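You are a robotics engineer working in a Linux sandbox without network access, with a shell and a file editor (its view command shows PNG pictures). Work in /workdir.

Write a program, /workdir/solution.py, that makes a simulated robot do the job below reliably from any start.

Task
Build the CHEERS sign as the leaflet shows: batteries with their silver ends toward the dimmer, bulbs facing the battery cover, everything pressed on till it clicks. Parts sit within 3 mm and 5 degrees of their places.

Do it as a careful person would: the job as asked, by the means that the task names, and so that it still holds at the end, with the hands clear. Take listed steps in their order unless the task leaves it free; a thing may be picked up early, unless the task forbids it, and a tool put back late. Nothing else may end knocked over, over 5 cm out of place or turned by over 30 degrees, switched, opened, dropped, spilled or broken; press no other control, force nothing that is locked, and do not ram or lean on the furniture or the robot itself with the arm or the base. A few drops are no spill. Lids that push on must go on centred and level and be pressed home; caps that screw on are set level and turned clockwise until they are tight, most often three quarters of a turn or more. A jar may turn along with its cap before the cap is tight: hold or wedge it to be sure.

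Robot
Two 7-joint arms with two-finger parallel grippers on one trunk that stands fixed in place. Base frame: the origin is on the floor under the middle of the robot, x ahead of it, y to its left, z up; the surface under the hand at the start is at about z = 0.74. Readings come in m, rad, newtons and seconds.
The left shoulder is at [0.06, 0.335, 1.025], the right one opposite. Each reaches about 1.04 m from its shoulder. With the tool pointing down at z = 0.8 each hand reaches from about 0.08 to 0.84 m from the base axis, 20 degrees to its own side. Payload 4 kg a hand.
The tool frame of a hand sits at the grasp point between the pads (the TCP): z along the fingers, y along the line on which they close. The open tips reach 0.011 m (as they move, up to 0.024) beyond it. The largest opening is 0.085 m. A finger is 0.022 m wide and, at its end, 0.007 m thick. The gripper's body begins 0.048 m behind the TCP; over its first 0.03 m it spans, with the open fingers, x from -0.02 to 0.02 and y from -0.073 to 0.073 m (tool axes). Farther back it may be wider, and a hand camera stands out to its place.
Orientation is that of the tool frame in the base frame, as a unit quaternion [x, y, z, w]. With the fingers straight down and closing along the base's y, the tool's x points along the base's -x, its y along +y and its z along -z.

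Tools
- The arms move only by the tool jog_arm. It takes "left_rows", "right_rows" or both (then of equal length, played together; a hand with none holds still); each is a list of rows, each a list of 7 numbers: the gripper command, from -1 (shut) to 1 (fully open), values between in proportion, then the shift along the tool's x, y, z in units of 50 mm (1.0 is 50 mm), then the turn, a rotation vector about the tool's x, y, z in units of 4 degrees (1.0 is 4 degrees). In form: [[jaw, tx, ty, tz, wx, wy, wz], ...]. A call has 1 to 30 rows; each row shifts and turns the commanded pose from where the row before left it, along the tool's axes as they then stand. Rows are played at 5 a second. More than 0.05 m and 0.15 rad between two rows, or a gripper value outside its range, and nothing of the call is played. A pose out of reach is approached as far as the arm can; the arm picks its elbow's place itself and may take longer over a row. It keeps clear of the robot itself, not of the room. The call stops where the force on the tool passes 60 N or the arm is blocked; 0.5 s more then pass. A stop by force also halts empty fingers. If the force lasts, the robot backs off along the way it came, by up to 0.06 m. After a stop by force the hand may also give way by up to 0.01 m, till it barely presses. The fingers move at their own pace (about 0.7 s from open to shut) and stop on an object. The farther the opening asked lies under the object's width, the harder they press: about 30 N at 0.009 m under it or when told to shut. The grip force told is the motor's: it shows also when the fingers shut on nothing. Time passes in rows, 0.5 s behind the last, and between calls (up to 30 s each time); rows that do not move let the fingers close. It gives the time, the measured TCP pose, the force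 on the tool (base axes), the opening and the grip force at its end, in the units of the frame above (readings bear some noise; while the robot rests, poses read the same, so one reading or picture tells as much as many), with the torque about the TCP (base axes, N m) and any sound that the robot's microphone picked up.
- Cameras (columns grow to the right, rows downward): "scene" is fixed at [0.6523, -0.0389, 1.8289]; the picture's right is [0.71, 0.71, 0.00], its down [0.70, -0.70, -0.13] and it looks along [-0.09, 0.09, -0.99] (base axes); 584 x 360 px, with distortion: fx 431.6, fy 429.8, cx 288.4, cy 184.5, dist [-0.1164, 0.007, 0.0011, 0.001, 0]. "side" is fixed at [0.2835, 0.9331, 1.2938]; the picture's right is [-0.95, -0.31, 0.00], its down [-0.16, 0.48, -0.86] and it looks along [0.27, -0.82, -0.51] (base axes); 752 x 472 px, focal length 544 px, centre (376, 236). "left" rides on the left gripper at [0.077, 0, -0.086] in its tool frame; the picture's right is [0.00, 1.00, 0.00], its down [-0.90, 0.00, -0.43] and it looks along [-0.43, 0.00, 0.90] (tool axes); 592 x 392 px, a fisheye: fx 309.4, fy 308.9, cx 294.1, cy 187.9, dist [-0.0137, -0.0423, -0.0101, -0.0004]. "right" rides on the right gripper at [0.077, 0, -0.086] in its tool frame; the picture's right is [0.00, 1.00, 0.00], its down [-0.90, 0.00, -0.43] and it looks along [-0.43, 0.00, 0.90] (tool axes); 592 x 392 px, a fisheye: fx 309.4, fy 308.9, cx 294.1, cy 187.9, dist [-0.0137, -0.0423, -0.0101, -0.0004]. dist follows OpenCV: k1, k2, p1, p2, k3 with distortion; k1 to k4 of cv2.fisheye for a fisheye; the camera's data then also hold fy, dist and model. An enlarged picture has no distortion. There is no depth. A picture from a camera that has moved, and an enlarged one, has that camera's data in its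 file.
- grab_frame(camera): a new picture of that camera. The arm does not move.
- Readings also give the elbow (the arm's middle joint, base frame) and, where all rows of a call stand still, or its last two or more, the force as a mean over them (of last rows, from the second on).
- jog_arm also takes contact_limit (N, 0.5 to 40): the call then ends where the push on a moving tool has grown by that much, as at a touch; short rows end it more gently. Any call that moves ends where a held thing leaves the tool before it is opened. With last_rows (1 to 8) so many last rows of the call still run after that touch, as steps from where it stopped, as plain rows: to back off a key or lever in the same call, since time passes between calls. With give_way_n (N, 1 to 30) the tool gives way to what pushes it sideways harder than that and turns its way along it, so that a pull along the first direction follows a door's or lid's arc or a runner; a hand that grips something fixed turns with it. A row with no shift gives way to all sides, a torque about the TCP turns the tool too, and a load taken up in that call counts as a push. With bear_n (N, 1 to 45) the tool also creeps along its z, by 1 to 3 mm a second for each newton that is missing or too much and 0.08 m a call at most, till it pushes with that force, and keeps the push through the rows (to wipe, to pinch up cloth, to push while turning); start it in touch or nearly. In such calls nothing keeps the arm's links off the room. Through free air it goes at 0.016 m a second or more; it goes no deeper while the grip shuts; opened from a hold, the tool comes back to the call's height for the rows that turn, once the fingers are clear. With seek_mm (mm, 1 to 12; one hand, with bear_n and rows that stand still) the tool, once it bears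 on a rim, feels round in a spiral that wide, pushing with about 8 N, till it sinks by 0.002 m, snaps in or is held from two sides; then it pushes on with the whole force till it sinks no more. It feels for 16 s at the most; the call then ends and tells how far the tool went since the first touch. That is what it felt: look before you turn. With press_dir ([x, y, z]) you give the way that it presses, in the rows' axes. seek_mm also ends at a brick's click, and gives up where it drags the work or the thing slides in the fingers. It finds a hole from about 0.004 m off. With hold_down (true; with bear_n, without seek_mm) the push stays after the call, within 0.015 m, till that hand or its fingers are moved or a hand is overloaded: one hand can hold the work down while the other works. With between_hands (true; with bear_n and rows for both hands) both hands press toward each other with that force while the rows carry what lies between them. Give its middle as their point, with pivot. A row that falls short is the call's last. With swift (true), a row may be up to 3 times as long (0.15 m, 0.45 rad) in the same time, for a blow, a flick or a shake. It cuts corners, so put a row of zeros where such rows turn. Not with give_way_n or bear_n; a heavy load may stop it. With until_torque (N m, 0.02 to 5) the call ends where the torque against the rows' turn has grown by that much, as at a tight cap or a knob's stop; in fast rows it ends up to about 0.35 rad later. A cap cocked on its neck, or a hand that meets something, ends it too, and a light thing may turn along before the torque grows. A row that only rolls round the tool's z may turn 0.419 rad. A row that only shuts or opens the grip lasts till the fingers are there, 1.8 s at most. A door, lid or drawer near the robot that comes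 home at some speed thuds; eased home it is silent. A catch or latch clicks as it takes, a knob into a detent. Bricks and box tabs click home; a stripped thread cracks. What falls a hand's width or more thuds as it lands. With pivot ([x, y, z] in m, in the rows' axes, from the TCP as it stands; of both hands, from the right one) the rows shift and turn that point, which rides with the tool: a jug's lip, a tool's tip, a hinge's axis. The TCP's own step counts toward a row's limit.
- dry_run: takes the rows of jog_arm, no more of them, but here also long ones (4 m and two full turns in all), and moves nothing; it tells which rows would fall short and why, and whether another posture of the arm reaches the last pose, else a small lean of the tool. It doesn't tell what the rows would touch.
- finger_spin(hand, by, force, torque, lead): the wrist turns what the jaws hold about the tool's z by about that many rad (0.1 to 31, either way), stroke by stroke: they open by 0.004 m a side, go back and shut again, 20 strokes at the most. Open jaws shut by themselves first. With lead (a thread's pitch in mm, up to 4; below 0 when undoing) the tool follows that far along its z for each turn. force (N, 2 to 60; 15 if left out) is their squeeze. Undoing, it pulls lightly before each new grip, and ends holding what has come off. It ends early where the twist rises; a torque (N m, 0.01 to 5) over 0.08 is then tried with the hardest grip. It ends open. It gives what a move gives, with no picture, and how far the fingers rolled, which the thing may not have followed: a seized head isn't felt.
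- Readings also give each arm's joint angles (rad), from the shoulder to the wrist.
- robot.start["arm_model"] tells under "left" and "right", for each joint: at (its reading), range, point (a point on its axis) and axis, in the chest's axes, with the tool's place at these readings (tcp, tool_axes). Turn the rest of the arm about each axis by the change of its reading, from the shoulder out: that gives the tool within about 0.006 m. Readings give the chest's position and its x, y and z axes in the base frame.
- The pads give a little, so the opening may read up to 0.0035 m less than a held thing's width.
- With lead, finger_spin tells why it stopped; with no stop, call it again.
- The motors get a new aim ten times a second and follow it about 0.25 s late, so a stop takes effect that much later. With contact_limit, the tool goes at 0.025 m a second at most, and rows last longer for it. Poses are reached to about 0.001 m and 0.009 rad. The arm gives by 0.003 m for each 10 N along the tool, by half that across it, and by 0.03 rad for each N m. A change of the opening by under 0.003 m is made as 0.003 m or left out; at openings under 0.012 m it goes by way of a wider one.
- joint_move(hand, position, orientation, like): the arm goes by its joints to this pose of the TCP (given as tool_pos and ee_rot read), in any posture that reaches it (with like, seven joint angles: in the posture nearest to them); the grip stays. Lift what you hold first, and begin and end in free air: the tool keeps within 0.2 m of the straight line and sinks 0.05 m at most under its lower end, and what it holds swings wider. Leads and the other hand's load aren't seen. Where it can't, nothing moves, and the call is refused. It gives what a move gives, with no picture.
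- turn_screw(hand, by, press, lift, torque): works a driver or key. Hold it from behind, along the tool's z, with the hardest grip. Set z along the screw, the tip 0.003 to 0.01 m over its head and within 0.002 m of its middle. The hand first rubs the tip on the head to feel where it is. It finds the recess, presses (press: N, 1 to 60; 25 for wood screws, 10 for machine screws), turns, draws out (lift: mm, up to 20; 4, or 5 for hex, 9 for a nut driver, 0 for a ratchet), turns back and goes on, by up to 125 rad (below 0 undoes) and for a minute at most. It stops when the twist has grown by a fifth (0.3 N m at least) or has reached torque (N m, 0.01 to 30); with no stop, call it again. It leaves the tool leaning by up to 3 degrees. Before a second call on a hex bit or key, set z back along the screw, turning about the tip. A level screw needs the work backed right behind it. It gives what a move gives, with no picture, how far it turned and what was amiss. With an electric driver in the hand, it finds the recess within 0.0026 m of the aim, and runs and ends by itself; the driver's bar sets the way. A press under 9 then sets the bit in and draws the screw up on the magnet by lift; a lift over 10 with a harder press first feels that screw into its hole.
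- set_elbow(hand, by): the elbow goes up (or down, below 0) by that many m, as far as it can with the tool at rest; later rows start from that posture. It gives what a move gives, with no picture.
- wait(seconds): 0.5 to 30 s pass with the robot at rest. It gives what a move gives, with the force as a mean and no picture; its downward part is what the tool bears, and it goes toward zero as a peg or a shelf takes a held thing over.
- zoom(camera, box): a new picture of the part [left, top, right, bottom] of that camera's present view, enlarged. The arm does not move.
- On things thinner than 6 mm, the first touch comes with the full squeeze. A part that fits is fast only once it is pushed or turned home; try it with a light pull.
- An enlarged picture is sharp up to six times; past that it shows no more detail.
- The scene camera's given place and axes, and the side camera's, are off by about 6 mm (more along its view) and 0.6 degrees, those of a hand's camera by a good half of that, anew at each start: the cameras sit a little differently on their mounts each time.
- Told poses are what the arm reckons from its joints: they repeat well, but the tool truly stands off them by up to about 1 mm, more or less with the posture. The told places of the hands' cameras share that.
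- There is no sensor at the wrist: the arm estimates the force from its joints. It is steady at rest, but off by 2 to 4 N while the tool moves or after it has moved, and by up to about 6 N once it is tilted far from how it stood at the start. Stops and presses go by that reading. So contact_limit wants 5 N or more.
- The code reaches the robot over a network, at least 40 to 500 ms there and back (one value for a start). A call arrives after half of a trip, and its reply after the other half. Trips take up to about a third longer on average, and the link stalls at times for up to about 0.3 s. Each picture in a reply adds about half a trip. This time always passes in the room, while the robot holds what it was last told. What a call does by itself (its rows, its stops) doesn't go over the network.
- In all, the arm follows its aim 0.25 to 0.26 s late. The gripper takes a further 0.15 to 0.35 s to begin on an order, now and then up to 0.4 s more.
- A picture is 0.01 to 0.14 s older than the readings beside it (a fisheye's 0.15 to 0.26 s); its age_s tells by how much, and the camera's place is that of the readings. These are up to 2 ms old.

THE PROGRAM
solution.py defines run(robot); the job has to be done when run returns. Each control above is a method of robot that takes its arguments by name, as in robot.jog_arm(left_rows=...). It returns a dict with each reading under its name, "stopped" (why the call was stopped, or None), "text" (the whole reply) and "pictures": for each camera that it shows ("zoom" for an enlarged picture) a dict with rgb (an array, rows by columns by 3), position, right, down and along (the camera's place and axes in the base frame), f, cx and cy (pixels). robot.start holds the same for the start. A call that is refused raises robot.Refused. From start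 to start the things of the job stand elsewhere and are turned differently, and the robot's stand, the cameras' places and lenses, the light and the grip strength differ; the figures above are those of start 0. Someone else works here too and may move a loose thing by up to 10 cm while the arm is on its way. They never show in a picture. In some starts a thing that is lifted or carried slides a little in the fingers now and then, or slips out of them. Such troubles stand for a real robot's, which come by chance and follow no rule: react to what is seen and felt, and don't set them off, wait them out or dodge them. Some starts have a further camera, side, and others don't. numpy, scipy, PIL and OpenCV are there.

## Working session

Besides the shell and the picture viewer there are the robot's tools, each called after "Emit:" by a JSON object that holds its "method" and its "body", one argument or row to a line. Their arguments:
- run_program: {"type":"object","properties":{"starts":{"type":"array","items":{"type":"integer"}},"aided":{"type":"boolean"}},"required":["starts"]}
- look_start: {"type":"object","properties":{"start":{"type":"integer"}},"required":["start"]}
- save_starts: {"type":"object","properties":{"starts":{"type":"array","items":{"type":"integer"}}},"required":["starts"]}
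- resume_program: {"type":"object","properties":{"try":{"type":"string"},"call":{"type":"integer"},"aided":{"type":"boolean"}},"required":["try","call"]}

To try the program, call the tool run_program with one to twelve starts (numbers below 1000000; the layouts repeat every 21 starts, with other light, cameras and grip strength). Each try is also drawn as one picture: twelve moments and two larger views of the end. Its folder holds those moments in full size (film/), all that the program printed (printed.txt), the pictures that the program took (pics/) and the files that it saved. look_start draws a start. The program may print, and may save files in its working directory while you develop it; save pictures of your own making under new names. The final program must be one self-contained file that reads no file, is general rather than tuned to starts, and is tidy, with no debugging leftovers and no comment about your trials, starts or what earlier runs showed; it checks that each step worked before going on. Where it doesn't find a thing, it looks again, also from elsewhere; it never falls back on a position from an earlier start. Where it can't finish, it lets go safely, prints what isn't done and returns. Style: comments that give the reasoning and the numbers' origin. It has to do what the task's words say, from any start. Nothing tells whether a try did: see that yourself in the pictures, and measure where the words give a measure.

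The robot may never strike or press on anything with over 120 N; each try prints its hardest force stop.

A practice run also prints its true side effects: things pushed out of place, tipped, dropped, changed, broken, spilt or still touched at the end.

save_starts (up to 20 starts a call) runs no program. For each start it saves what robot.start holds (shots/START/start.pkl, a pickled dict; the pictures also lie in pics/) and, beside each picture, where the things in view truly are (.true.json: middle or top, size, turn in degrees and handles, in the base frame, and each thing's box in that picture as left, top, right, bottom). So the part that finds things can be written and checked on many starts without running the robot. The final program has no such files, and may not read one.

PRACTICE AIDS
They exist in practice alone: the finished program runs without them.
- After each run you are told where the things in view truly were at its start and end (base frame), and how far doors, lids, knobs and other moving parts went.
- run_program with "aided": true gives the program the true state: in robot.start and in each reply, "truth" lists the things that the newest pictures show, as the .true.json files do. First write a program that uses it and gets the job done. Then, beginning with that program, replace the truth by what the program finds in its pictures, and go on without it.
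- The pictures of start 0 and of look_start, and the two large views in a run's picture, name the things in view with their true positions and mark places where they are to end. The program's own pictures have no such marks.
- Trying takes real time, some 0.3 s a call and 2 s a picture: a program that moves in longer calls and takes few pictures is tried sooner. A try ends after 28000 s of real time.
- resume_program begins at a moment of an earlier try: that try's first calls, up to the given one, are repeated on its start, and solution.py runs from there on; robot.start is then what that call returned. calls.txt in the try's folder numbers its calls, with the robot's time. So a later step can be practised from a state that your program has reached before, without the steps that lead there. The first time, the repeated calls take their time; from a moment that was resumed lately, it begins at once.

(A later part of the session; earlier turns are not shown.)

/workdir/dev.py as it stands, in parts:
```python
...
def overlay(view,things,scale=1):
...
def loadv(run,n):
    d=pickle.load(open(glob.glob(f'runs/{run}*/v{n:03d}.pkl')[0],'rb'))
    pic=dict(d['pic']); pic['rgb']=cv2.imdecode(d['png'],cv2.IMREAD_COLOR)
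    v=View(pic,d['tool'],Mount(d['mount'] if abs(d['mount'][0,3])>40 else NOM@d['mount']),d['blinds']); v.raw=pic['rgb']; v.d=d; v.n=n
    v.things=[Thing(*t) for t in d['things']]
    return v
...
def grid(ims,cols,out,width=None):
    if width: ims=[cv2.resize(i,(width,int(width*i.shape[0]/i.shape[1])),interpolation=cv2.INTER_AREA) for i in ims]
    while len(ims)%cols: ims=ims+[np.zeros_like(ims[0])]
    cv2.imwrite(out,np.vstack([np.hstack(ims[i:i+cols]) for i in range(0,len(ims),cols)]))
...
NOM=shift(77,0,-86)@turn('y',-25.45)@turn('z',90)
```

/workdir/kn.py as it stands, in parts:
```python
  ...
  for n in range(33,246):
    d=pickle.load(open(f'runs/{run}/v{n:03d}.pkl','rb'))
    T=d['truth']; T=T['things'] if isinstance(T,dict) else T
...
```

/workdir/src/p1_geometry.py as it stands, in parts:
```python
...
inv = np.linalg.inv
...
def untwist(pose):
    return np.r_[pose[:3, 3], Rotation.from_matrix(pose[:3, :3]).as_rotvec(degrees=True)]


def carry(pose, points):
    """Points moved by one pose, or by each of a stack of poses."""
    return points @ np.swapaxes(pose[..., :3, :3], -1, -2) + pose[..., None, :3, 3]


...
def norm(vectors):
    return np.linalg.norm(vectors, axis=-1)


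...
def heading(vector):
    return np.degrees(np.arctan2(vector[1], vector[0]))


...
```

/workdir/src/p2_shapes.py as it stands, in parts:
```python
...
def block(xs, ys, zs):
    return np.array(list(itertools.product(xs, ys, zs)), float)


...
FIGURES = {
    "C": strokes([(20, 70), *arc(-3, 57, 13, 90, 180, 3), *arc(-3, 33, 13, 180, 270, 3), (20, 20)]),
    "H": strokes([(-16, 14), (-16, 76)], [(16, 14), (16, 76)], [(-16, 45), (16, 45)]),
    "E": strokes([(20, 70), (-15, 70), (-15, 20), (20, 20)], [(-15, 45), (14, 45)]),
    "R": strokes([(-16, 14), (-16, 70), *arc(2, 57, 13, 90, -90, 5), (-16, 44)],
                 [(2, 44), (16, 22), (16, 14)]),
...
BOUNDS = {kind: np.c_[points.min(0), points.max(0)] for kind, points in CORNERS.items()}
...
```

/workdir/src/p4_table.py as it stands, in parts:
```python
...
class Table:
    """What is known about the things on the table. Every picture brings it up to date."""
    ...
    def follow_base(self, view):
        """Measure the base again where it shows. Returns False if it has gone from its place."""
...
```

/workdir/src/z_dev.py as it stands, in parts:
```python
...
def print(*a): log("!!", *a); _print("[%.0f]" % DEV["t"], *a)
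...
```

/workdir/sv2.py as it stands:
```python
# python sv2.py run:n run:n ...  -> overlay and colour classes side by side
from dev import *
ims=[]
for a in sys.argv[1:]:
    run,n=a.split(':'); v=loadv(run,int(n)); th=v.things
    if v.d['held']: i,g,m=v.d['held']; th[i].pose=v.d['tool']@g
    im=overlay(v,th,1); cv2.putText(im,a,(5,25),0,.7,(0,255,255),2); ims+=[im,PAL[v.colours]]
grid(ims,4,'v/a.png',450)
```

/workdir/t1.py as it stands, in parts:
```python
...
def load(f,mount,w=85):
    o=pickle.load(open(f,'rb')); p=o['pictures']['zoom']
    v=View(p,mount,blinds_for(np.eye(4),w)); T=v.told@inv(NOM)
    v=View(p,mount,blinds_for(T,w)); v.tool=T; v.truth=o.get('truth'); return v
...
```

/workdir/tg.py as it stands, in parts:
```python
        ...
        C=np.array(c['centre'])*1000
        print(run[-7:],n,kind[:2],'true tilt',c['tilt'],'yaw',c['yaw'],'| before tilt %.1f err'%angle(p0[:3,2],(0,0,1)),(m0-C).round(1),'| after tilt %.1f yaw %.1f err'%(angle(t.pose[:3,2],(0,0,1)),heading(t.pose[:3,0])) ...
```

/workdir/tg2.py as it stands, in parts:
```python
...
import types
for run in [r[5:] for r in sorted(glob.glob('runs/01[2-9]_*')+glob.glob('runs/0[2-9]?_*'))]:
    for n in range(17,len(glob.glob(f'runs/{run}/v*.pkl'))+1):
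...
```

View /workdir/v/a.png

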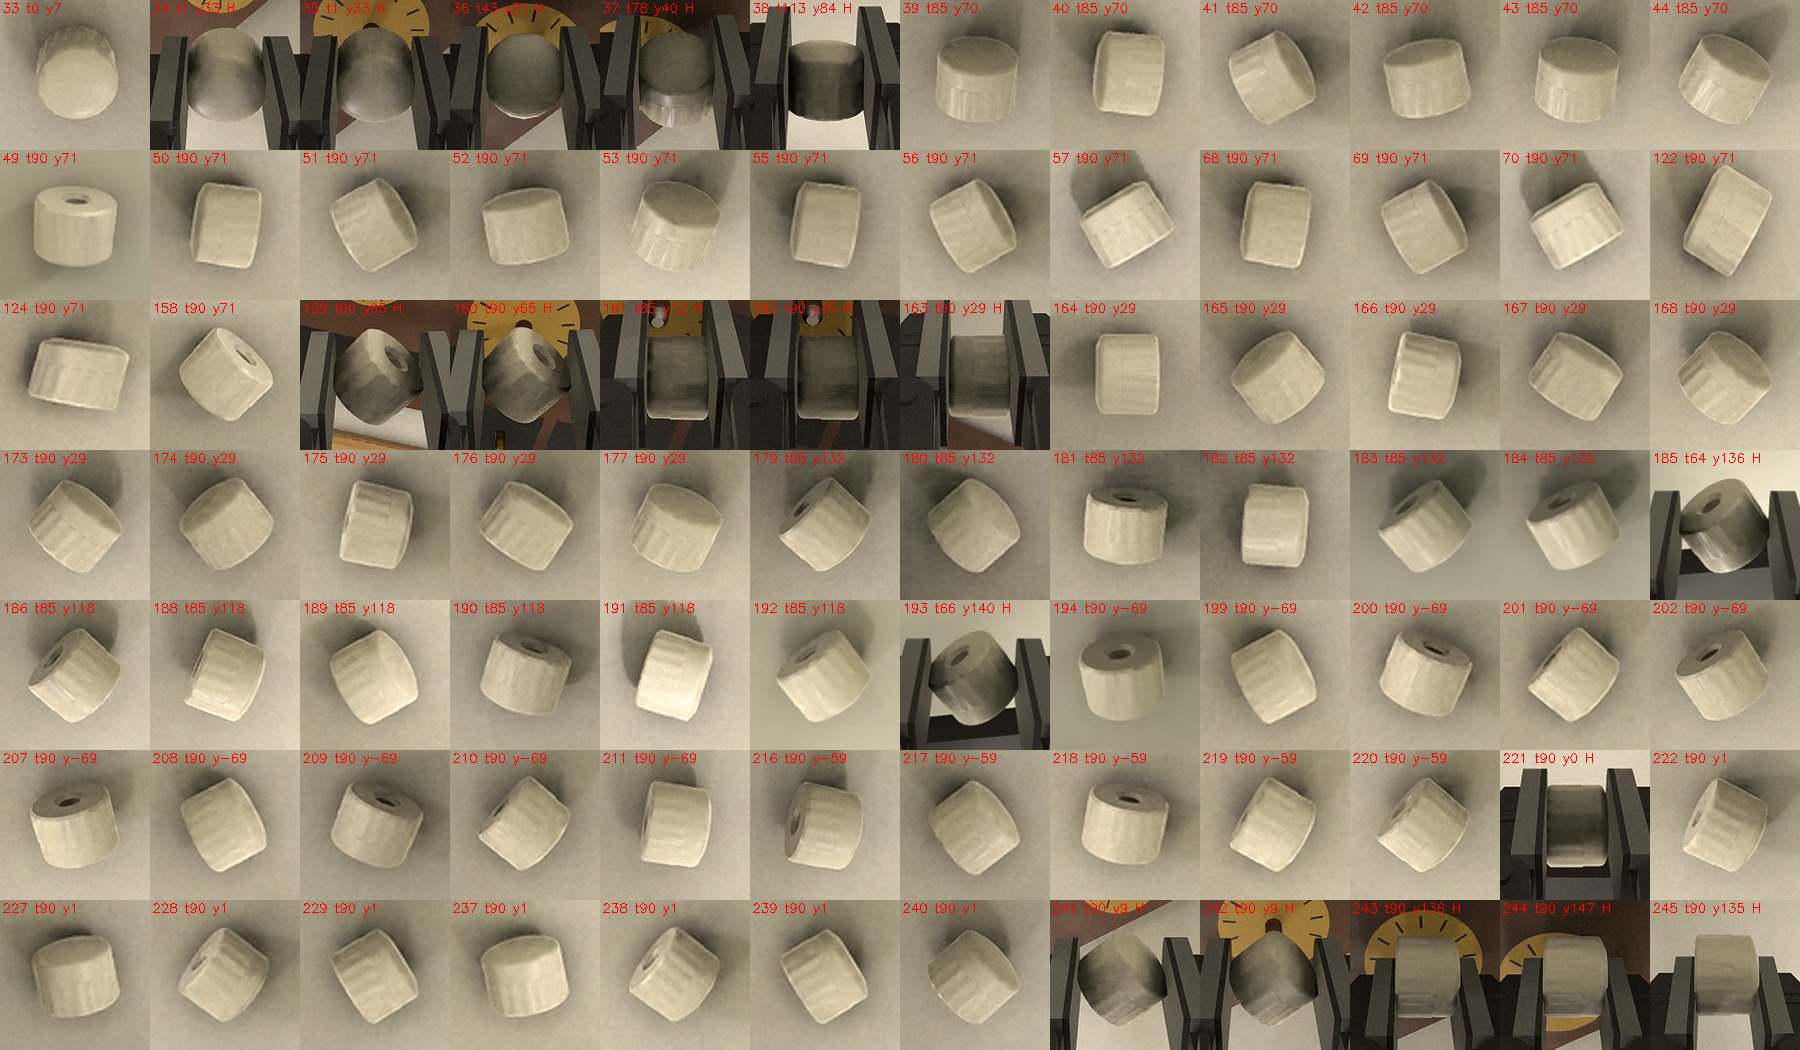

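```bash
cd /workdir && for s in 13 14 15 16; do python lg.py 017_start$s short | cut -c1-160 | grep -v "base True" | head -75; done
```

```text
== runs/017_start13
[ 103.1] v11 + new cover [710. 135.1 751.5] yaw 91.7 std 1.00 0.77
[ 107.4] v12 + new knob [863.3 400.4 748.6] yaw -4.1 std 0.88 0.63
[ 126.0] v15 * moved battery [695. -12.7 747. ] yaw -75.1  [ 3. -0.3 0. ]
[ 126.0] v15 - lost knob [863.3 400.4 748.6] yaw -4.1 std
[ 131.5] v16 * moved shamrock [ 525.7 -215.4 750.7] yaw 80.0 down [-4.6 3.9 0. ]
[ 169.3] lower h 8.4 False err [0.9 0.5] [-0.2 -0.2 0.1]
[ 273.7] v27 * moved battery [398.8 159.4 747. ] yaw -89.9  [-6.5 -0.3 0. ]
[ 374.7] v36 grip [ 0.1 0.2 17.1] d [0.1 0.2 0. ] [-0. -0. -0.] 0.69 0.06 w 22.9
[ 382.1] v37 grip [-0.6 0.1 17.1] d [-0.7 -0.1 -0. ] [ 0. 0. -0.] 0.73 0.29 w 22.9
[ 416.1] ~ refused joint_move it found no way there; nothing moved
[ 564.8] ~ joint_move {} stopped (left hand): the held thing left the tool; the commanded pose is now the measured one
[ 566.5] !! Setback: the C has slipped out of the fingers
[ 566.5] SEARCH C 2
[ 571.3] v48 + new C [339.3 159.3 763.1] yaw -31.1 up [ 1. 0. -0.02] 1.00 0.93
[ 571.3] search -> True
[ 601.2] v50 grip [ 1.9 -1.4 14.5] d [ 2.3 -1.4 0. ] [-0. -0. -0.1] 0.36 0.49 w 17.7 UNTRUSTED
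[ 607.3] lower h 35.7 False err [ 0.2 -0.1] [-0.1 -0. -0.3]
[ 610.2] IDENTIFY C [345.8 320.2 778. ] yaw -60.0 std
[ 627.4] v52 - lost C [345.8 320.2 778. ] yaw -60.0 std
[ 627.4] v52 + new C [336.7 341.2 778. ] yaw -61.5 std 1.00 0.92
[ 627.4] !! Setback: the C is not where it was
[ 627.4] IDENTIFY C [336.7 341.2 778. ] yaw -61.5 std
[1098.8] ~ jog_arm {} stopped in row 6 (left hand): the held thing left the tool; the commanded pose is now the measured one
[1100.5] !! Setback: the R has slipped out of the fingers
[1100.5] SEARCH R 2
[1105.3] v83 + new R [370.5 216.2 750.6] yaw -165.9 down 1.00 0.87
[1105.3] search -> True
[1159.2] ~ refused joint_move it found no way there; nothing moved
[1444.2] !! END pictures 103
== runs/017_start14
[ 131.7] v11 + new knob [826.7 11.3 748.6] yaw 3.0 std 1.00 0.78
[ 264.2] lower h 4.2 False err [0.2 2. ] [0.2 0.2 0.2]
[ 272.6] TAKE left battery [774.1 86.3 747. ] yaw 83.3  pinch 6 slant 16 lean 0 open 60
[ 296.1] !! Setback: the fingers did not close on the battery as they should
[ 297.7] TAKE left battery [774.4 86. 747. ] yaw 83.9  pinch 6 slant 16 lean -0 open 60
[ 311.5] v26 - lost battery [774.4 86. 747. ] yaw 83.9 
[ 311.5] v26 + new battery [828.3 159.9 747. ] yaw -148.7  1.00 0.93
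[ 311.5] !! Setback: the battery is not where it was
[ 311.5] SEARCH knob 2
[ 317.1] search -> True
[ 317.1] TAKE left battery [829.3 159.6 747. ] yaw -149.3  pinch 4 slant 16 lean 0 open 28
[ 404.5] TAKE left cover [812.8 308.3 751.5] yaw 94.0 std pinch 0 slant 17 lean 6 open 45
[ 432.5] v35 grip [ 2.3 -0.2 19.1] d [ 2.2 -0.2 -0. ] [ 0. -0.1 0.1] 0.83 0.96 w 32.0
[ 477.2] ~ joint_move {} stopped (left hand): the held thing left the tool; the commanded pose is now the measured one
[ 479.0] !! Setback: the knob has slipped out of the fingers
[ 479.0] SEARCH knob 2
[ 482.8] v39 + new knob [783.6 37.1 748.6] yaw 10.2 std 1.00 0.86
[ 482.8] search -> True
[ 509.2] v41 grip [ 0.5 0. 20.4] d [ 0.2 0. -0. ] [0. 0. 0.] 0.58 0.13 w 22.7
[ 517.9] v42 grip [ 0.4 0.1 20.4] d [-0. 0. 0.] [ 0. -0. 0.] 0.54 0.14 w 22.7
[ 557.5] ~ refused joint_move it found no way there; nothing moved
[ 753.6] TAKE left H [741. 540.7 750.6] yaw 30.9 down pinch 2 slant 16 lean 0 open 54
[ 951.3] lower h 24.6 False err [0.6 0.2] [-0. -0.3 -0.1]
[ 951.3] !! Setback: the E met something above the table
[ 955.6] v66 grip [-16.1 -0.6 28.7] d [-16.5 -0.7 11.2] [ 0.1 0.2 -0.2] 0.69 0.93 w 40.6 UNTRUSTED
[1000.4] v68 grip [ 0.2 -0.1 19.2] d [-0.3 -0.1 4.6] [ 0. -0. -0.1] 0.41 0.95 w 17.6
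[1048.0] ~ jog_arm {} stopped in row 4 (left hand): the held thing left the tool; the commanded pose is now the measured one
[1050.0] !! Setback: the E has slipped out of the fingers
[1050.0] SEARCH E 2
[1053.9] v72 + new E [455.9 196.5 750.6] yaw -138.6 down 1.00 0.91
[1053.9] search -> True
[1118.4] ~ joint_move {} stopped (left hand): the held thing left the tool; the commanded pose is now the measured one
[1120.4] !! Setback: the E has slipped out of the fingers
[1120.4] SEARCH E 2
[1127.2] v76 + new E [485.8 96.4 750.6] yaw 175.4 down 1.00 0.91
[1127.2] search -> True
[1426.5] ~ joint_move {} heard: thud / stopped (left hand): the held thing left the tool; the commanded pose is now the measured one
[1428.3] !! Setback: the S has slipped out of the fingers
[1428.3] SEARCH S 2
[1436.2] v92 + new S [461. 169.4 750.6] yaw 159.7 down 1.00 0.93
[1436.2] search -> True
[1514.0] v96 grip [ 1. 0. 18.7] d [0.7 0. 4.2] [ 0.1 0. -0. ] 0.43 0.92 w 17.6
[1612.6] ~ refused joint_move it found no way there; nothing moved
[1713.2] !! END pictures 106
== runs/017_start15
[ 116.1] v11 + new rest [665.5 100.1 743. ] yaw 90.3 std 1.00 0.72
[ 116.1] v11 + new cover [747.7 99.9 751.5] yaw 112.5 std 1.00 0.73
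[ 116.1] v11 + new knob [ 758.9 -145.8 748.6] yaw 2.5 std 1.00 0.72
[ 148.6] v16 * moved knob [ 755.3 -145.8 748.6] yaw 2.0 std [-3.6 -0.1 0. ]
[ 192.5] lower h 4.4 False err [0.2 1.6] [ 0.5 -0.2 -0. ]
[ 195.3] press 25 {} True [ 0.3 2.1 -2.8]
[ 254.7] lower h 8.1 False err [0.4 0.3] [ 0. -0.1 -0.1]
[ 323.1] v29 * moved cover [745.7 97.6 751.5] yaw 114.3 std [-1.9 -2.4 0. ]
[ 341.8] v30 grip [ 1.5 -0.1 15.6] d [ 1.7 -0.1 -0. ] [-0. -0.3 -0.1] 0.80 0.96 w 30.8
[ 393.9] v34 grip [-0.1 0.3 17. ] d [ 0. 0.3 -0. ] [-0. 0. 0.] 0.31 0.15 w 22.8
[ 402.7] v35 grip [-0. 0.4 17. ] d [0.1 0. 0. ] [-0. -0. -0.] 0.31 0.18 w 22.8
[ 585.9] ~ refused joint_move it found no way there; nothing moved
[ 630.6] v47 * moved C [408. 102.7 778. ] yaw -179.9 std [2.1 2.6 0. ]
[ 650.0] v48 grip [ 0. -0.2 39.6] d [-0.2 -0.2 25.5] [0.1 0. 0. ] 0.45 0.91 w 17.7
[ 656.1] lower h 14.8 False err [ 0.6 -0.5] [ 0.3 -0.2 0. ]
[ 661.0] lower h 33.3 False err [0.2 0. ] [0. 0.1 0.1]
[ 668.5] lower h 32.9 False err [ 0. -1.2] [ 0. 0.2 -0. ]
[ 675.9] lower h 33.1 False err [ 0.5 -0.7] [-0.3 -0.2 -0. ]
[ 677.1] !! Setback: the C does not click home
[ 700.6] v53 * moved C [410.3 222.4 778. ] yaw -148.0 std [4. 1.7 0. ]
[ 700.6] EXAMINE C [410.3 222.4 778. ] from v54
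[ 711.2] v54 - lost C [410.3 222.4 778. ] yaw -148.0 std
[ 711.2] v54 + new C [421. 228.3 778. ] yaw -149.1 std 1.00 0.94
[ 729.7] IDENTIFY C [420.5 228.2 778. ] yaw -149.8 std
[1018.1] v73 * moved rest [667.1 101.3 743. ] yaw 89.6 std [3.1 1.7 0. ]
[1029.3] v74 grip [-0.5 -0.2 18.5] d [ 0.6 -0. 4.1] [ 0.1 0. -0.1] 0.32 0.97 w 17.7
[1106.7] ~ refused joint_move it found no way there; nothing moved
[1179.5] v82 grip [-0.2 -0. 32.7] d [-0.6 -0. 19. ] [0. 0. 0.] 0.27 0.97 w 17.7
[1518.2] ~ refused joint_move it found no way there; nothing moved
[1596.9] lower h 10.0 False err [0.1 0.4] [-0.2 0. 0.1]
[1604.5] ~ jog_arm {'bear_n': 25, 'seek_mm': 3} the left tool went since the first touch: [-0.0005, -0.0032, -0.01] / heard: snap / stopped in row 10 (left hand
[1604.5] press 25 {'seek_mm': 3} True [-0.1 -3.3 -0.1]
[1607.3] press 25 {} True [-0. -3.3 -0.3]
[1618.7] !! END pictures 105
== runs/017_start16
[ 108.4] v11 + new rest [715.2 150. 743. ] yaw 90.1 std 1.00 0.75
[ 280.9] lower h 6.7 False err [-0.3 1.5] [ 0.3 0.3 -0.3]
[ 288.6] TAKE left cover [783.1 198.5 751.5] yaw 86.5 std pinch 0 slant 10 lean -6 open 45
[ 352.8] v34 grip [-0.6 -0.2 16.6] d [-0.6 -0.2 0. ] [-0. -0. -0.] 0.69 0.21 w 22.7
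[ 361.1] v35 grip [-0.1 -0.2 16.6] d [ 0.5 -0. 0. ] [-0. -0. -0.] 0.65 0.16 w 22.7
[ 402.3] v38 grip [-0.4 -0.1 20.6] d [-1.5 -0.1 2.1] [-0. -0.1 -0. ] 0.83 0.88 w 46.8
[ 503.1] ~ joint_move {} stopped (right hand): the held thing left the tool; the commanded pose is now the measured one
[ 504.8] !! Setback: the C has slipped out of the fingers
[ 504.8] SEARCH C 2
[ 554.4] EXAMINE C [393.2 25.8 766. ] from v52
[ 578.3] -> C [382.3 66.3 750.6] yaw 175.1 up [ 0. -1. -0.03] 0.61 askew False
[ 578.3] search -> True
[ 609.5] ~ refused joint_move it found no way there; nothing moved
[ 666.3] v58 grip [-4.7 1.5 15.1] d [-4.9 1.5 -0. ] [-0. -0. 0.] 0.30 0.36 w 17.5 UNTRUSTED
[ 666.3] !! Setback: the C has slid too far in the fingers
[ 675.1] v59 grip [-4.4 1.6 15.1] d [0.3 0.1 0. ] [0. 0. 0.] 0.41 0.42 w 17.5 UNTRUSTED
[ 682.3] lower h 27.0 False err [-0.1 0.4] [-0.1 -0.2 0.1]
[ 689.6] v60 * moved C [452.7 271.5 778. ] yaw 1.4 std [-2.7 1.9 0. ]
[ 689.6] EXAMINE C [452.7 271.5 778. ] from v61
[ 697.5] v61 - lost C [452.7 271.5 778. ] yaw 1.4 std
[ 697.5] v61 + new C [440.8 271.3 778. ] yaw 0.0 std 1.00 0.79
[ 714.5] IDENTIFY C [441.1 271.4 778. ] yaw 0.3 std
[ 828.0] ~ refused joint_move it found no way there; nothing moved
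[ 839.5] v72 grip [ 3. -0.1 18. ] d [ 3.4 -0.1 -0. ] [-0. -0. -0.] 0.78 0.41 w 47.2 UNTRUSTED
[ 847.7] lower h 24.5 False err [-0.4 -0.3] [-0.3 0.2 0. ]
[ 864.4] v73 - lost H [456.1 269.2 778. ] yaw 180.0 std
[ 864.4] v73 + new H [457.1 298.9 750.6] yaw 177.9 down 0.98 0.69
[ 864.4] !! Setback: the H is not where it was
[1045.7] ~ jog_arm {} stopped in row 6 (left hand): the held thing left the tool; the commanded pose is now the measured one
[1047.6] !! Setback: the E has slipped out of the fingers
[1047.6] SEARCH E 2
[1080.5] v88 * moved rest [717.7 150.8 743. ] yaw 90.0 std [3.1 0.7 0. ]
[1123.5] v97 * moved rest [714.2 150.3 743. ] yaw 90.1 std [-3.5 -0.6 0. ]
[1154.0] v102 * moved rest [714.2 153.6 743. ] yaw 89.8 std [-1.5 3.1 0. ]
[1166.0] EXAMINE E [485.4 -30.3 766. ] from v106
[1195.2] -> E [460.7 -19. 750.6] yaw 166.3 up [ 0. -1. -0.03] 0.63 askew False
[1195.2] search -> True
[1229.4] ~ refused joint_move it found no way there; nothing moved
[1290.2] v112 * moved rest [716.8 150.8 743. ] yaw 89.3 std [ 2.6 -2.8 0. ]
[1533.1] v126 grip [-0.5 -0.1 17.2] d [-0.7 -0.1 2.8] [ 0.1 0.1 -0. ] 0.39 0.91 w 17.5
[1543.4] v127 grip [-0.8 -0.1 21.1] d [-0.2 0. 3.9] [ 0. 0. -0.] 0.21 0.94 w 17.5
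[1619.6] ~ refused joint_move it found no way there; nothing moved
[1810.3] lower h 9.9 False err [0.3 0.3] [-0.1 -0.1 0. ]
[1815.5] ~ jog_arm {'bear_n': 25, 'seek_mm': 3} the left tool went since the first touch: [-0.0007, -0.0028, -0.01] / heard: snap / stopped in row 10 (left hand
[1815.5] press 25 {'seek_mm': 3} True [-0.2 -2.7 -0.3]
[1818.2] press 25 {} True [-0.1 -2.7 -0.4]
[1829.1] !! END pictures 142
```

```bash
cd /workdir && export OMP_NUM_THREADS=1 && python lg.py 017_start15 1560 1610 all | cut -c1-150; python lg.py 017_start16 1770 1820 all | cut -c1-150; python tg.py 017_start15 017_start16 | sed -e 's/true tilt//; s/before tilt/b/; s/after tilt/a/; s/  */ /g' | grep " sh "; python sv2.py 017_start16:45 017_start16:52 017_start16:55 017_start16:106 017_start15:103 017_start15:104
```

```text
== runs/017_start15
[1573.0] lower h -0.2 False err [0.8 0. ] [-0. 0.1 0.3]
[1576.4] FIT shamrock
[1580.4] v103 grip [ 0.3 -0.4 14. ] d [-0.1 -0.4 0. ] [ 0.1 0. -0. ] 0.31 0.96 w 17.7
[1586.3] ~ jog_arm {'contact_limit': 6} stopped in row 16 (left hand): touch
[1591.6] lower h 0.3 False err [ 0.7 -0.7] [-0.1 0.1 0. ]
[1592.9] v104 grip [ 0.5 -0.3 14. ] d [ 0.1 0. -0. ] [0.1 0. 0. ] 0.27 0.97 w 17.7
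[1596.9] ~ jog_arm {'contact_limit': 6} stopped in row 7 (left hand): touch
[1596.9] lower h 10.0 False err [0.1 0.4] [-0.2 0. 0.1]
[1604.5] ~ jog_arm {'bear_n': 25, 'seek_mm': 3} the left tool went since the first touch: [-0.0005, -0.0032, -0.01] / heard: snap / stopped in row 10 
[1604.5] press 25 {'seek_mm': 3} True [-0.1 -3.3 -0.1]
[1607.3] press 25 {} True [-0. -3.3 -0.3]
== runs/017_start16
[1789.2] lower h 0.5 True err [-0.4 -0.6] [ 0.1 -0.2 -0.3]
[1792.6] FIT shamrock
[1796.3] v140 grip [-1.1 -0.2 14.5] d [-0.4 -0.2 -0. ] [ 0.1 0. -0. ] 0.30 0.96 w 17.5
[1805.6] lower h 0.1 False err [-0.7 -0.7] [-0.2 -0.2 0.1]
[1806.8] v141 base True [-2.9 -0.1 0. 0. 0. 0. ] 0.15 0.91
[1806.8] v141 grip [-1.1 -0.2 14.5] d [0. 0. 0.] [0.1 0. 0. ] 0.27 0.97 w 17.5
[1810.3] ~ jog_arm {'contact_limit': 6} stopped in row 6 (left hand): touch
[1810.3] lower h 9.9 False err [0.3 0.3] [-0.1 -0.1 0. ]
[1815.5] ~ jog_arm {'bear_n': 25, 'seek_mm': 3} the left tool went since the first touch: [-0.0007, -0.0028, -0.01] / heard: snap / stopped in row 10 
[1815.5] press 25 {'seek_mm': 3} True [-0.2 -2.7 -0.3]
[1818.2] press 25 {} True [-0.1 -2.7 -0.4]
start15 42 sh 1 yaw -89.0 | b 0.2 err [0.6 0.6 0. ] | a 0.2 yaw -89.5 err [0.3 0.6 0. ] 0.30 0.98 True
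start15 43 sh 1 yaw -89.0 | b 0.3 err [-0.1 0.3 0.2] | a 0.3 yaw -89.8 err [-0. 0.1 0.2] 0.28 0.97 True
start15 103 sh 0 yaw -90.0 | b 0.2 err [-0.1 0. -0.6] | a 0.3 yaw -90.0 err [ 0.3 0.1 -0.7] 0.31 0.96 True
start15 104 sh 0 yaw -89.0 | b 0.2 err [ 0.9 0.7 -0.1] | a 0.2 yaw -89.6 err [ 0.9 0.5 -0. ] 0.27 0.97 True
start16 40 sh 0 yaw -90.0 | b 0.1 err [-0. -0.3 0.3] | a 0.1 yaw -89.7 err [ 0.4 -0. 0.3] 0.36 0.97 True
start16 41 sh 0 yaw -90.0 | b 0.2 err [ 0.4 0.5 -0.2] | a 0.2 yaw -90.1 err [ 0.2 0.5 -0.2] 0.32 0.97 True
start16 140 sh 0 yaw -90.0 | b 0.2 err [-0. -0.7 0. ] | a 0.2 yaw -89.9 err [ 0.2 -0.4 -0. ] 0.30 0.96 True
start16 141 sh 0 yaw -90.0 | b 0.3 err [-0.3 0.5 -0.3] | a 0.4 yaw -89.9 err [-0.3 0.5 -0.3] 0.27 0.97 True
```

View /workdir/v/a.png

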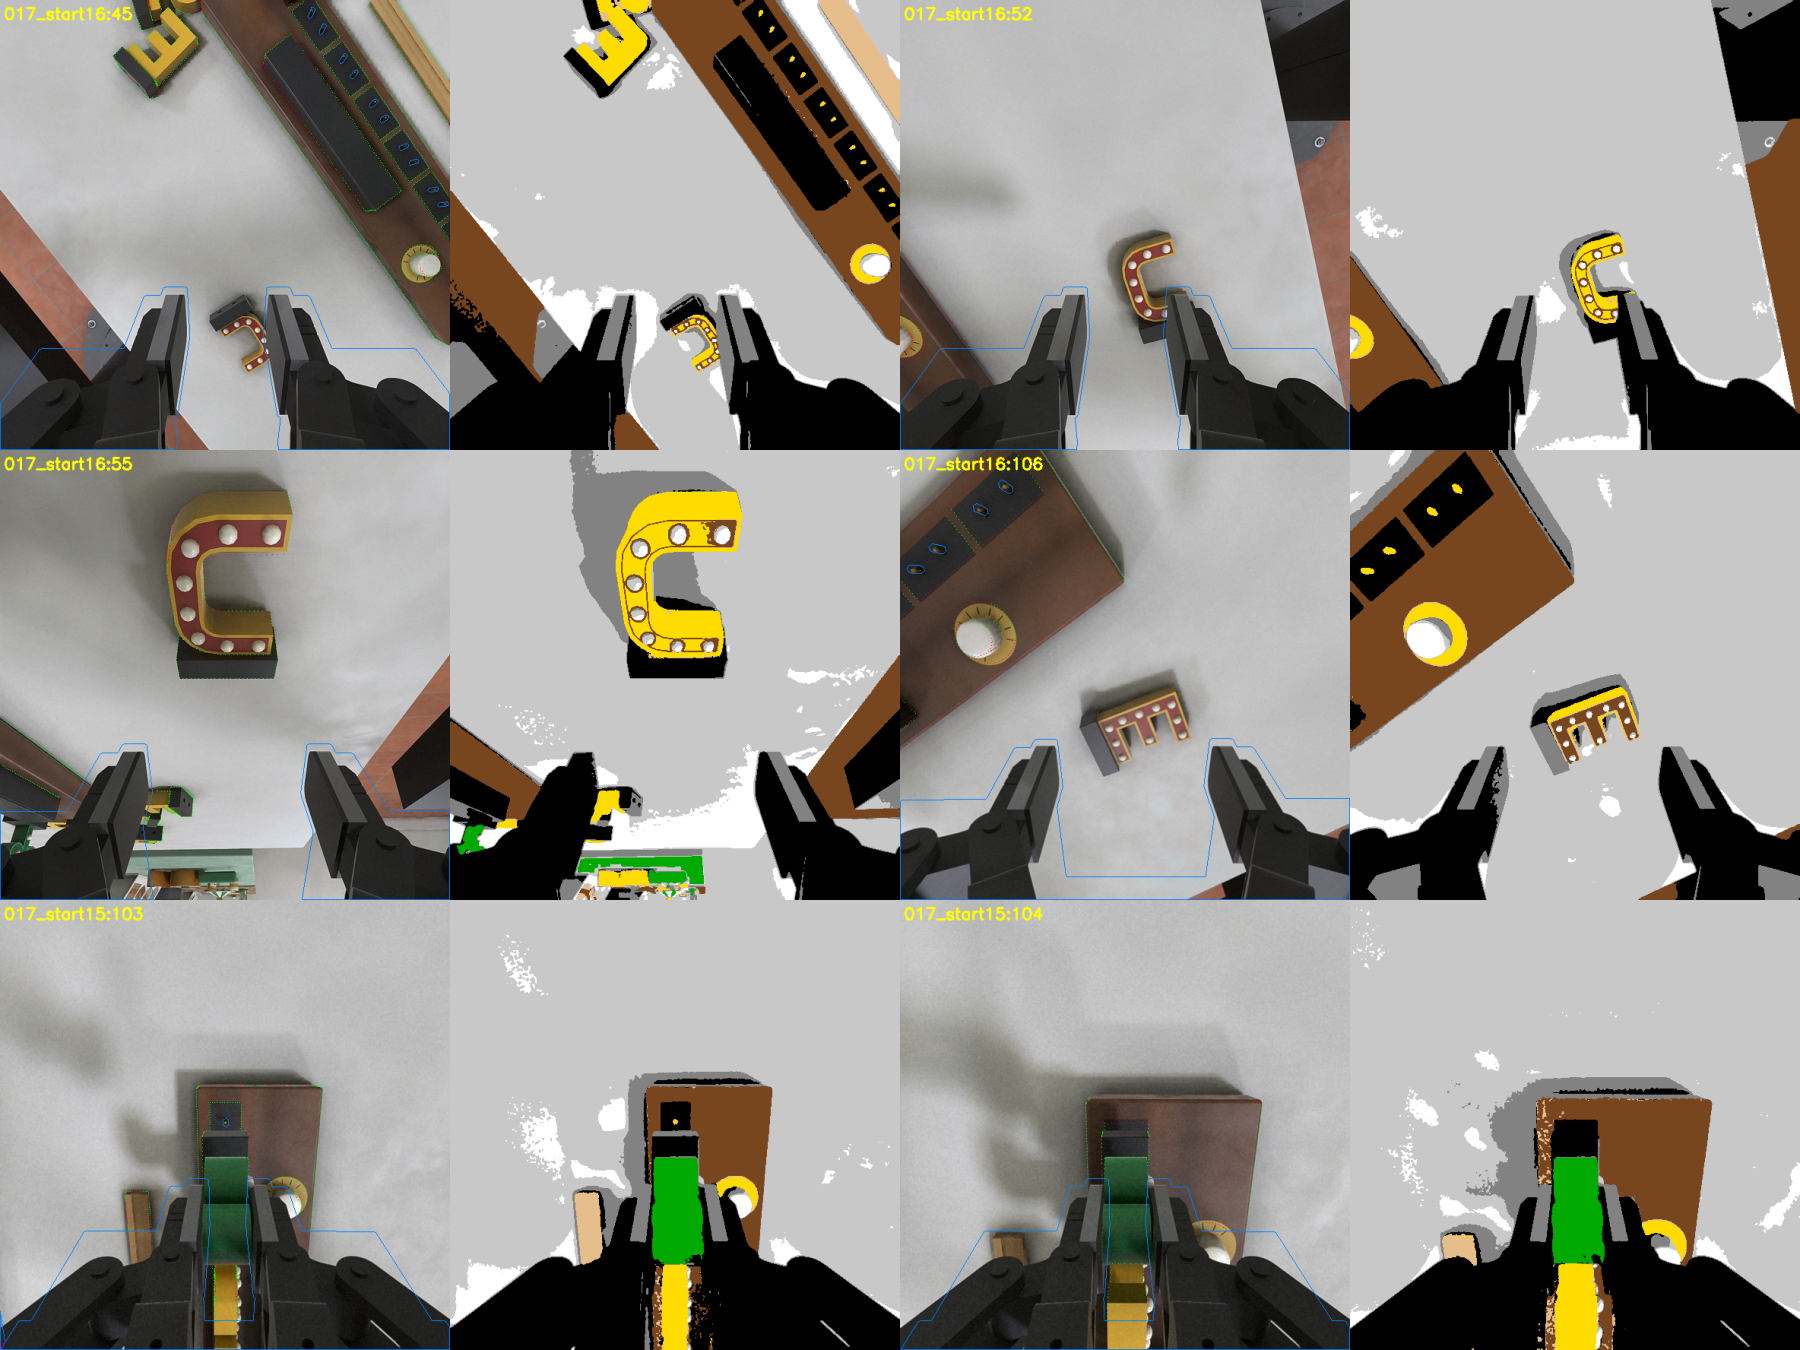

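```bash
cd /workdir && export OMP_NUM_THREADS=1 && cat > tz.py <<'E'
from dev import *
ims=[]
for a in sys.argv[1:]:
    run,n=a.split(':'); v=loadv(run,int(n)); th=v.things
    if v.d['held']: i,g,m=v.d['held']; th[i].pose=v.d['tool']@g
    tb=Table([]); tb.things=th; tb.base=next(t for t in th if t.kind=='base'); b=tb.base.pose
    T=v.d['truth']; T=T['things'] if isinstance(T,dict) else T
    print([x['centre'] for x in T if x['name']=='sign base'], b[:2,3],heading(b[:3,0]))
    im0=overlay(v,th,3)
    tb.follow_base(v); print(a,untwist(inv(b)@tb.base.pose))
    im=overlay(v,th,3); ims+=[im0[650:1100,600:1500],im[650:1100,600:1500]]
grid(ims,2,'v/a.png')
E
python tz.py 017_start15:103 017_start15:104 017_start16:141
```

```text
[[0.555, 0.1, 0.762]] [555.13 101.04] -89.78170119806926
017_start15:103 [-1.27 -0.32  0.    0.    0.    0.15]
[[0.555, 0.1, 0.762]] [554.8  102.31] -89.63007374383704
017_start15:104 [-1.    0.15  0.    0.    0.   -0.02]
[[0.605, 0.15, 0.762]] [605.02 150.27] -89.96105064209395
017_start16:141 [-2.89 -0.11  0.    0.    0.    0.01]
```

View /workdir/v/a.png

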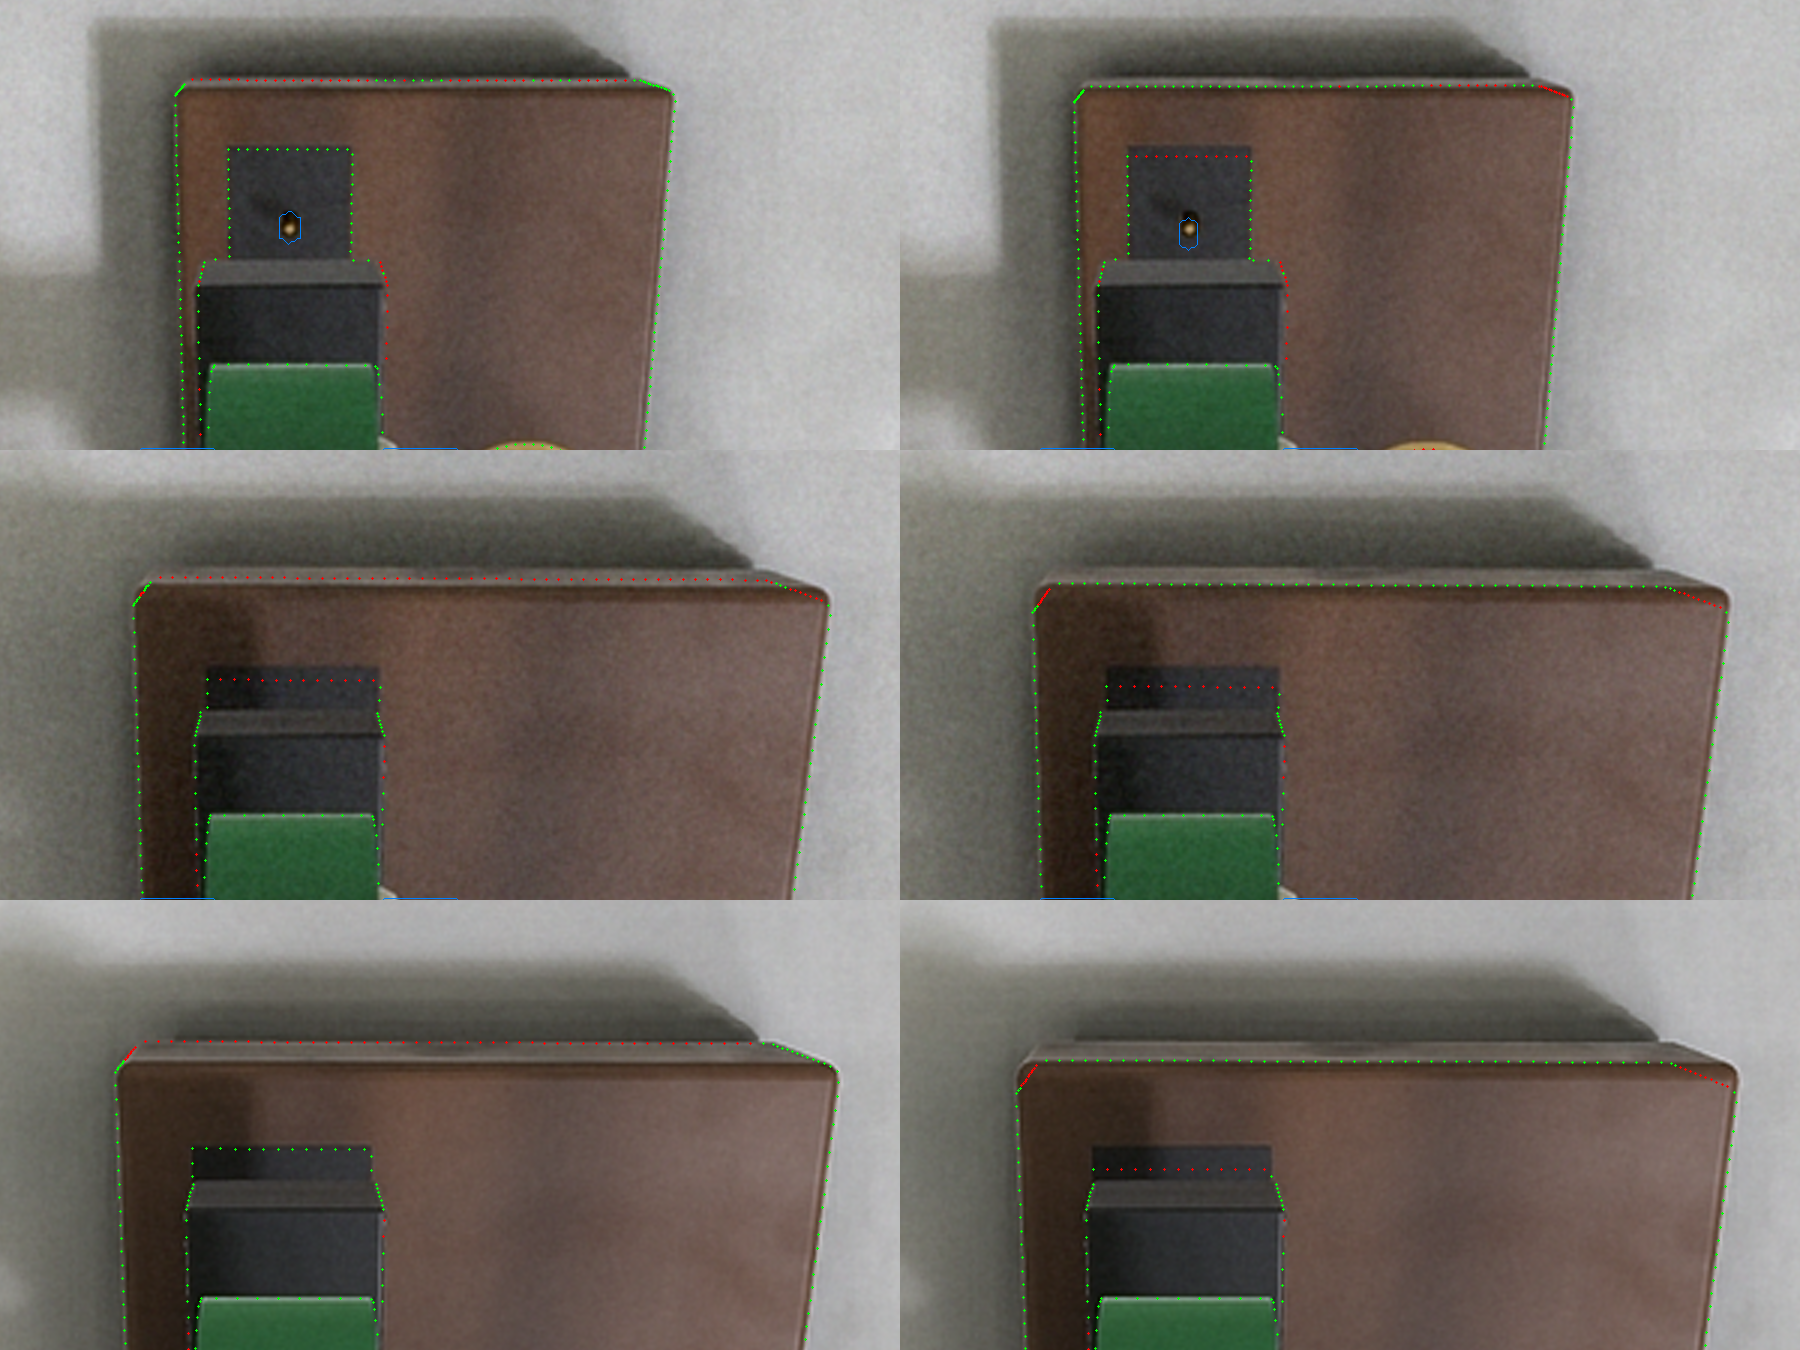

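```bash
cd /workdir && export OMP_NUM_THREADS=1 && cat > fr.py <<'E'
from dev import *
import os
items=[]
for d_ in sorted(glob.glob('runs/01[2-9]_*')):
    run=os.path.basename(d_)
    for f in sorted(glob.glob(d_+'/v*.pkl')):
        d=pickle.load(open(f,'rb')); n=int(f[-7:-4])
        if abs(d['mount'][0,3])<40: d['mount']=NOM@d['mount']
        cam=d['tool']@d['mount']
        for i,(k,p,s) in enumerate(d['things']):
            if k not in FIGURES or d['held'] and d['held'][0]==i: continue
            eye=carry(inv(p),cam[:3,3])[0]-(0,0,45); fa=-eye[1]/norm(eye)
            l=carry(inv(cam)@p,block(*BOUNDS[k])); px=d['pic']['f']*l[:,:2]/l[:,2:]+(d['pic']['cx'],d['pic']['cy'])
            if l[:,2].min()>30 and px.min()>0 and px.max()<592 and px[:,1].mean()<400 and norm(eye)<600 and abs(fa)>.5: items.append((run,n,i,k,fa,norm(eye),px))
pickle.dump(items,open('faces.pkl','wb'))
from collections import Counter
print(Counter((k,fa>0) for _,_,_,k,fa,_,_ in items))
out=[]
for run,n,i,k,fa,ds,px in items:
    if fa>0 and not(run=='017_start12' and n>56 and k=='H' and n<60):
        d=pickle.load(open(f'runs/{run}/v{n:03d}.pkl','rb')); im=cv2.imdecode(d['png'],1); c=px.mean(0); s=np.ptp(px,axis=0).max()*.6
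        c=cv2.warpAffine(im,np.array([[90/s,0,90-90/s*c[0]],[0,90/s,90-90/s*c[1]]]),(180,180),flags=cv2.INTER_CUBIC)[:,:,::-1].copy()
        cv2.putText(c,'%s:%d %s %.2f %d'%(run.replace('_start','_'),n,k[:2],fa,ds),(2,12),0,.38,(0,0,255),1); out.append(c)
print(len(out)); grid(out[::max(1,len(out)//50)][:60],10,'v/a.png')
E
python fr.py
```

```text
Counter({('E', np.False_): 179, ('R', np.False_): 126, ('shamrock', np.False_): 108, ('H', np.False_): 90, ('S', np.False_): 80, ('C', np.False_): 52, ('E', np.True_): 3, ('C', np.True_): 3, ('H', np.True_): 2, ('shamrock', np.True_): 1})
8
```

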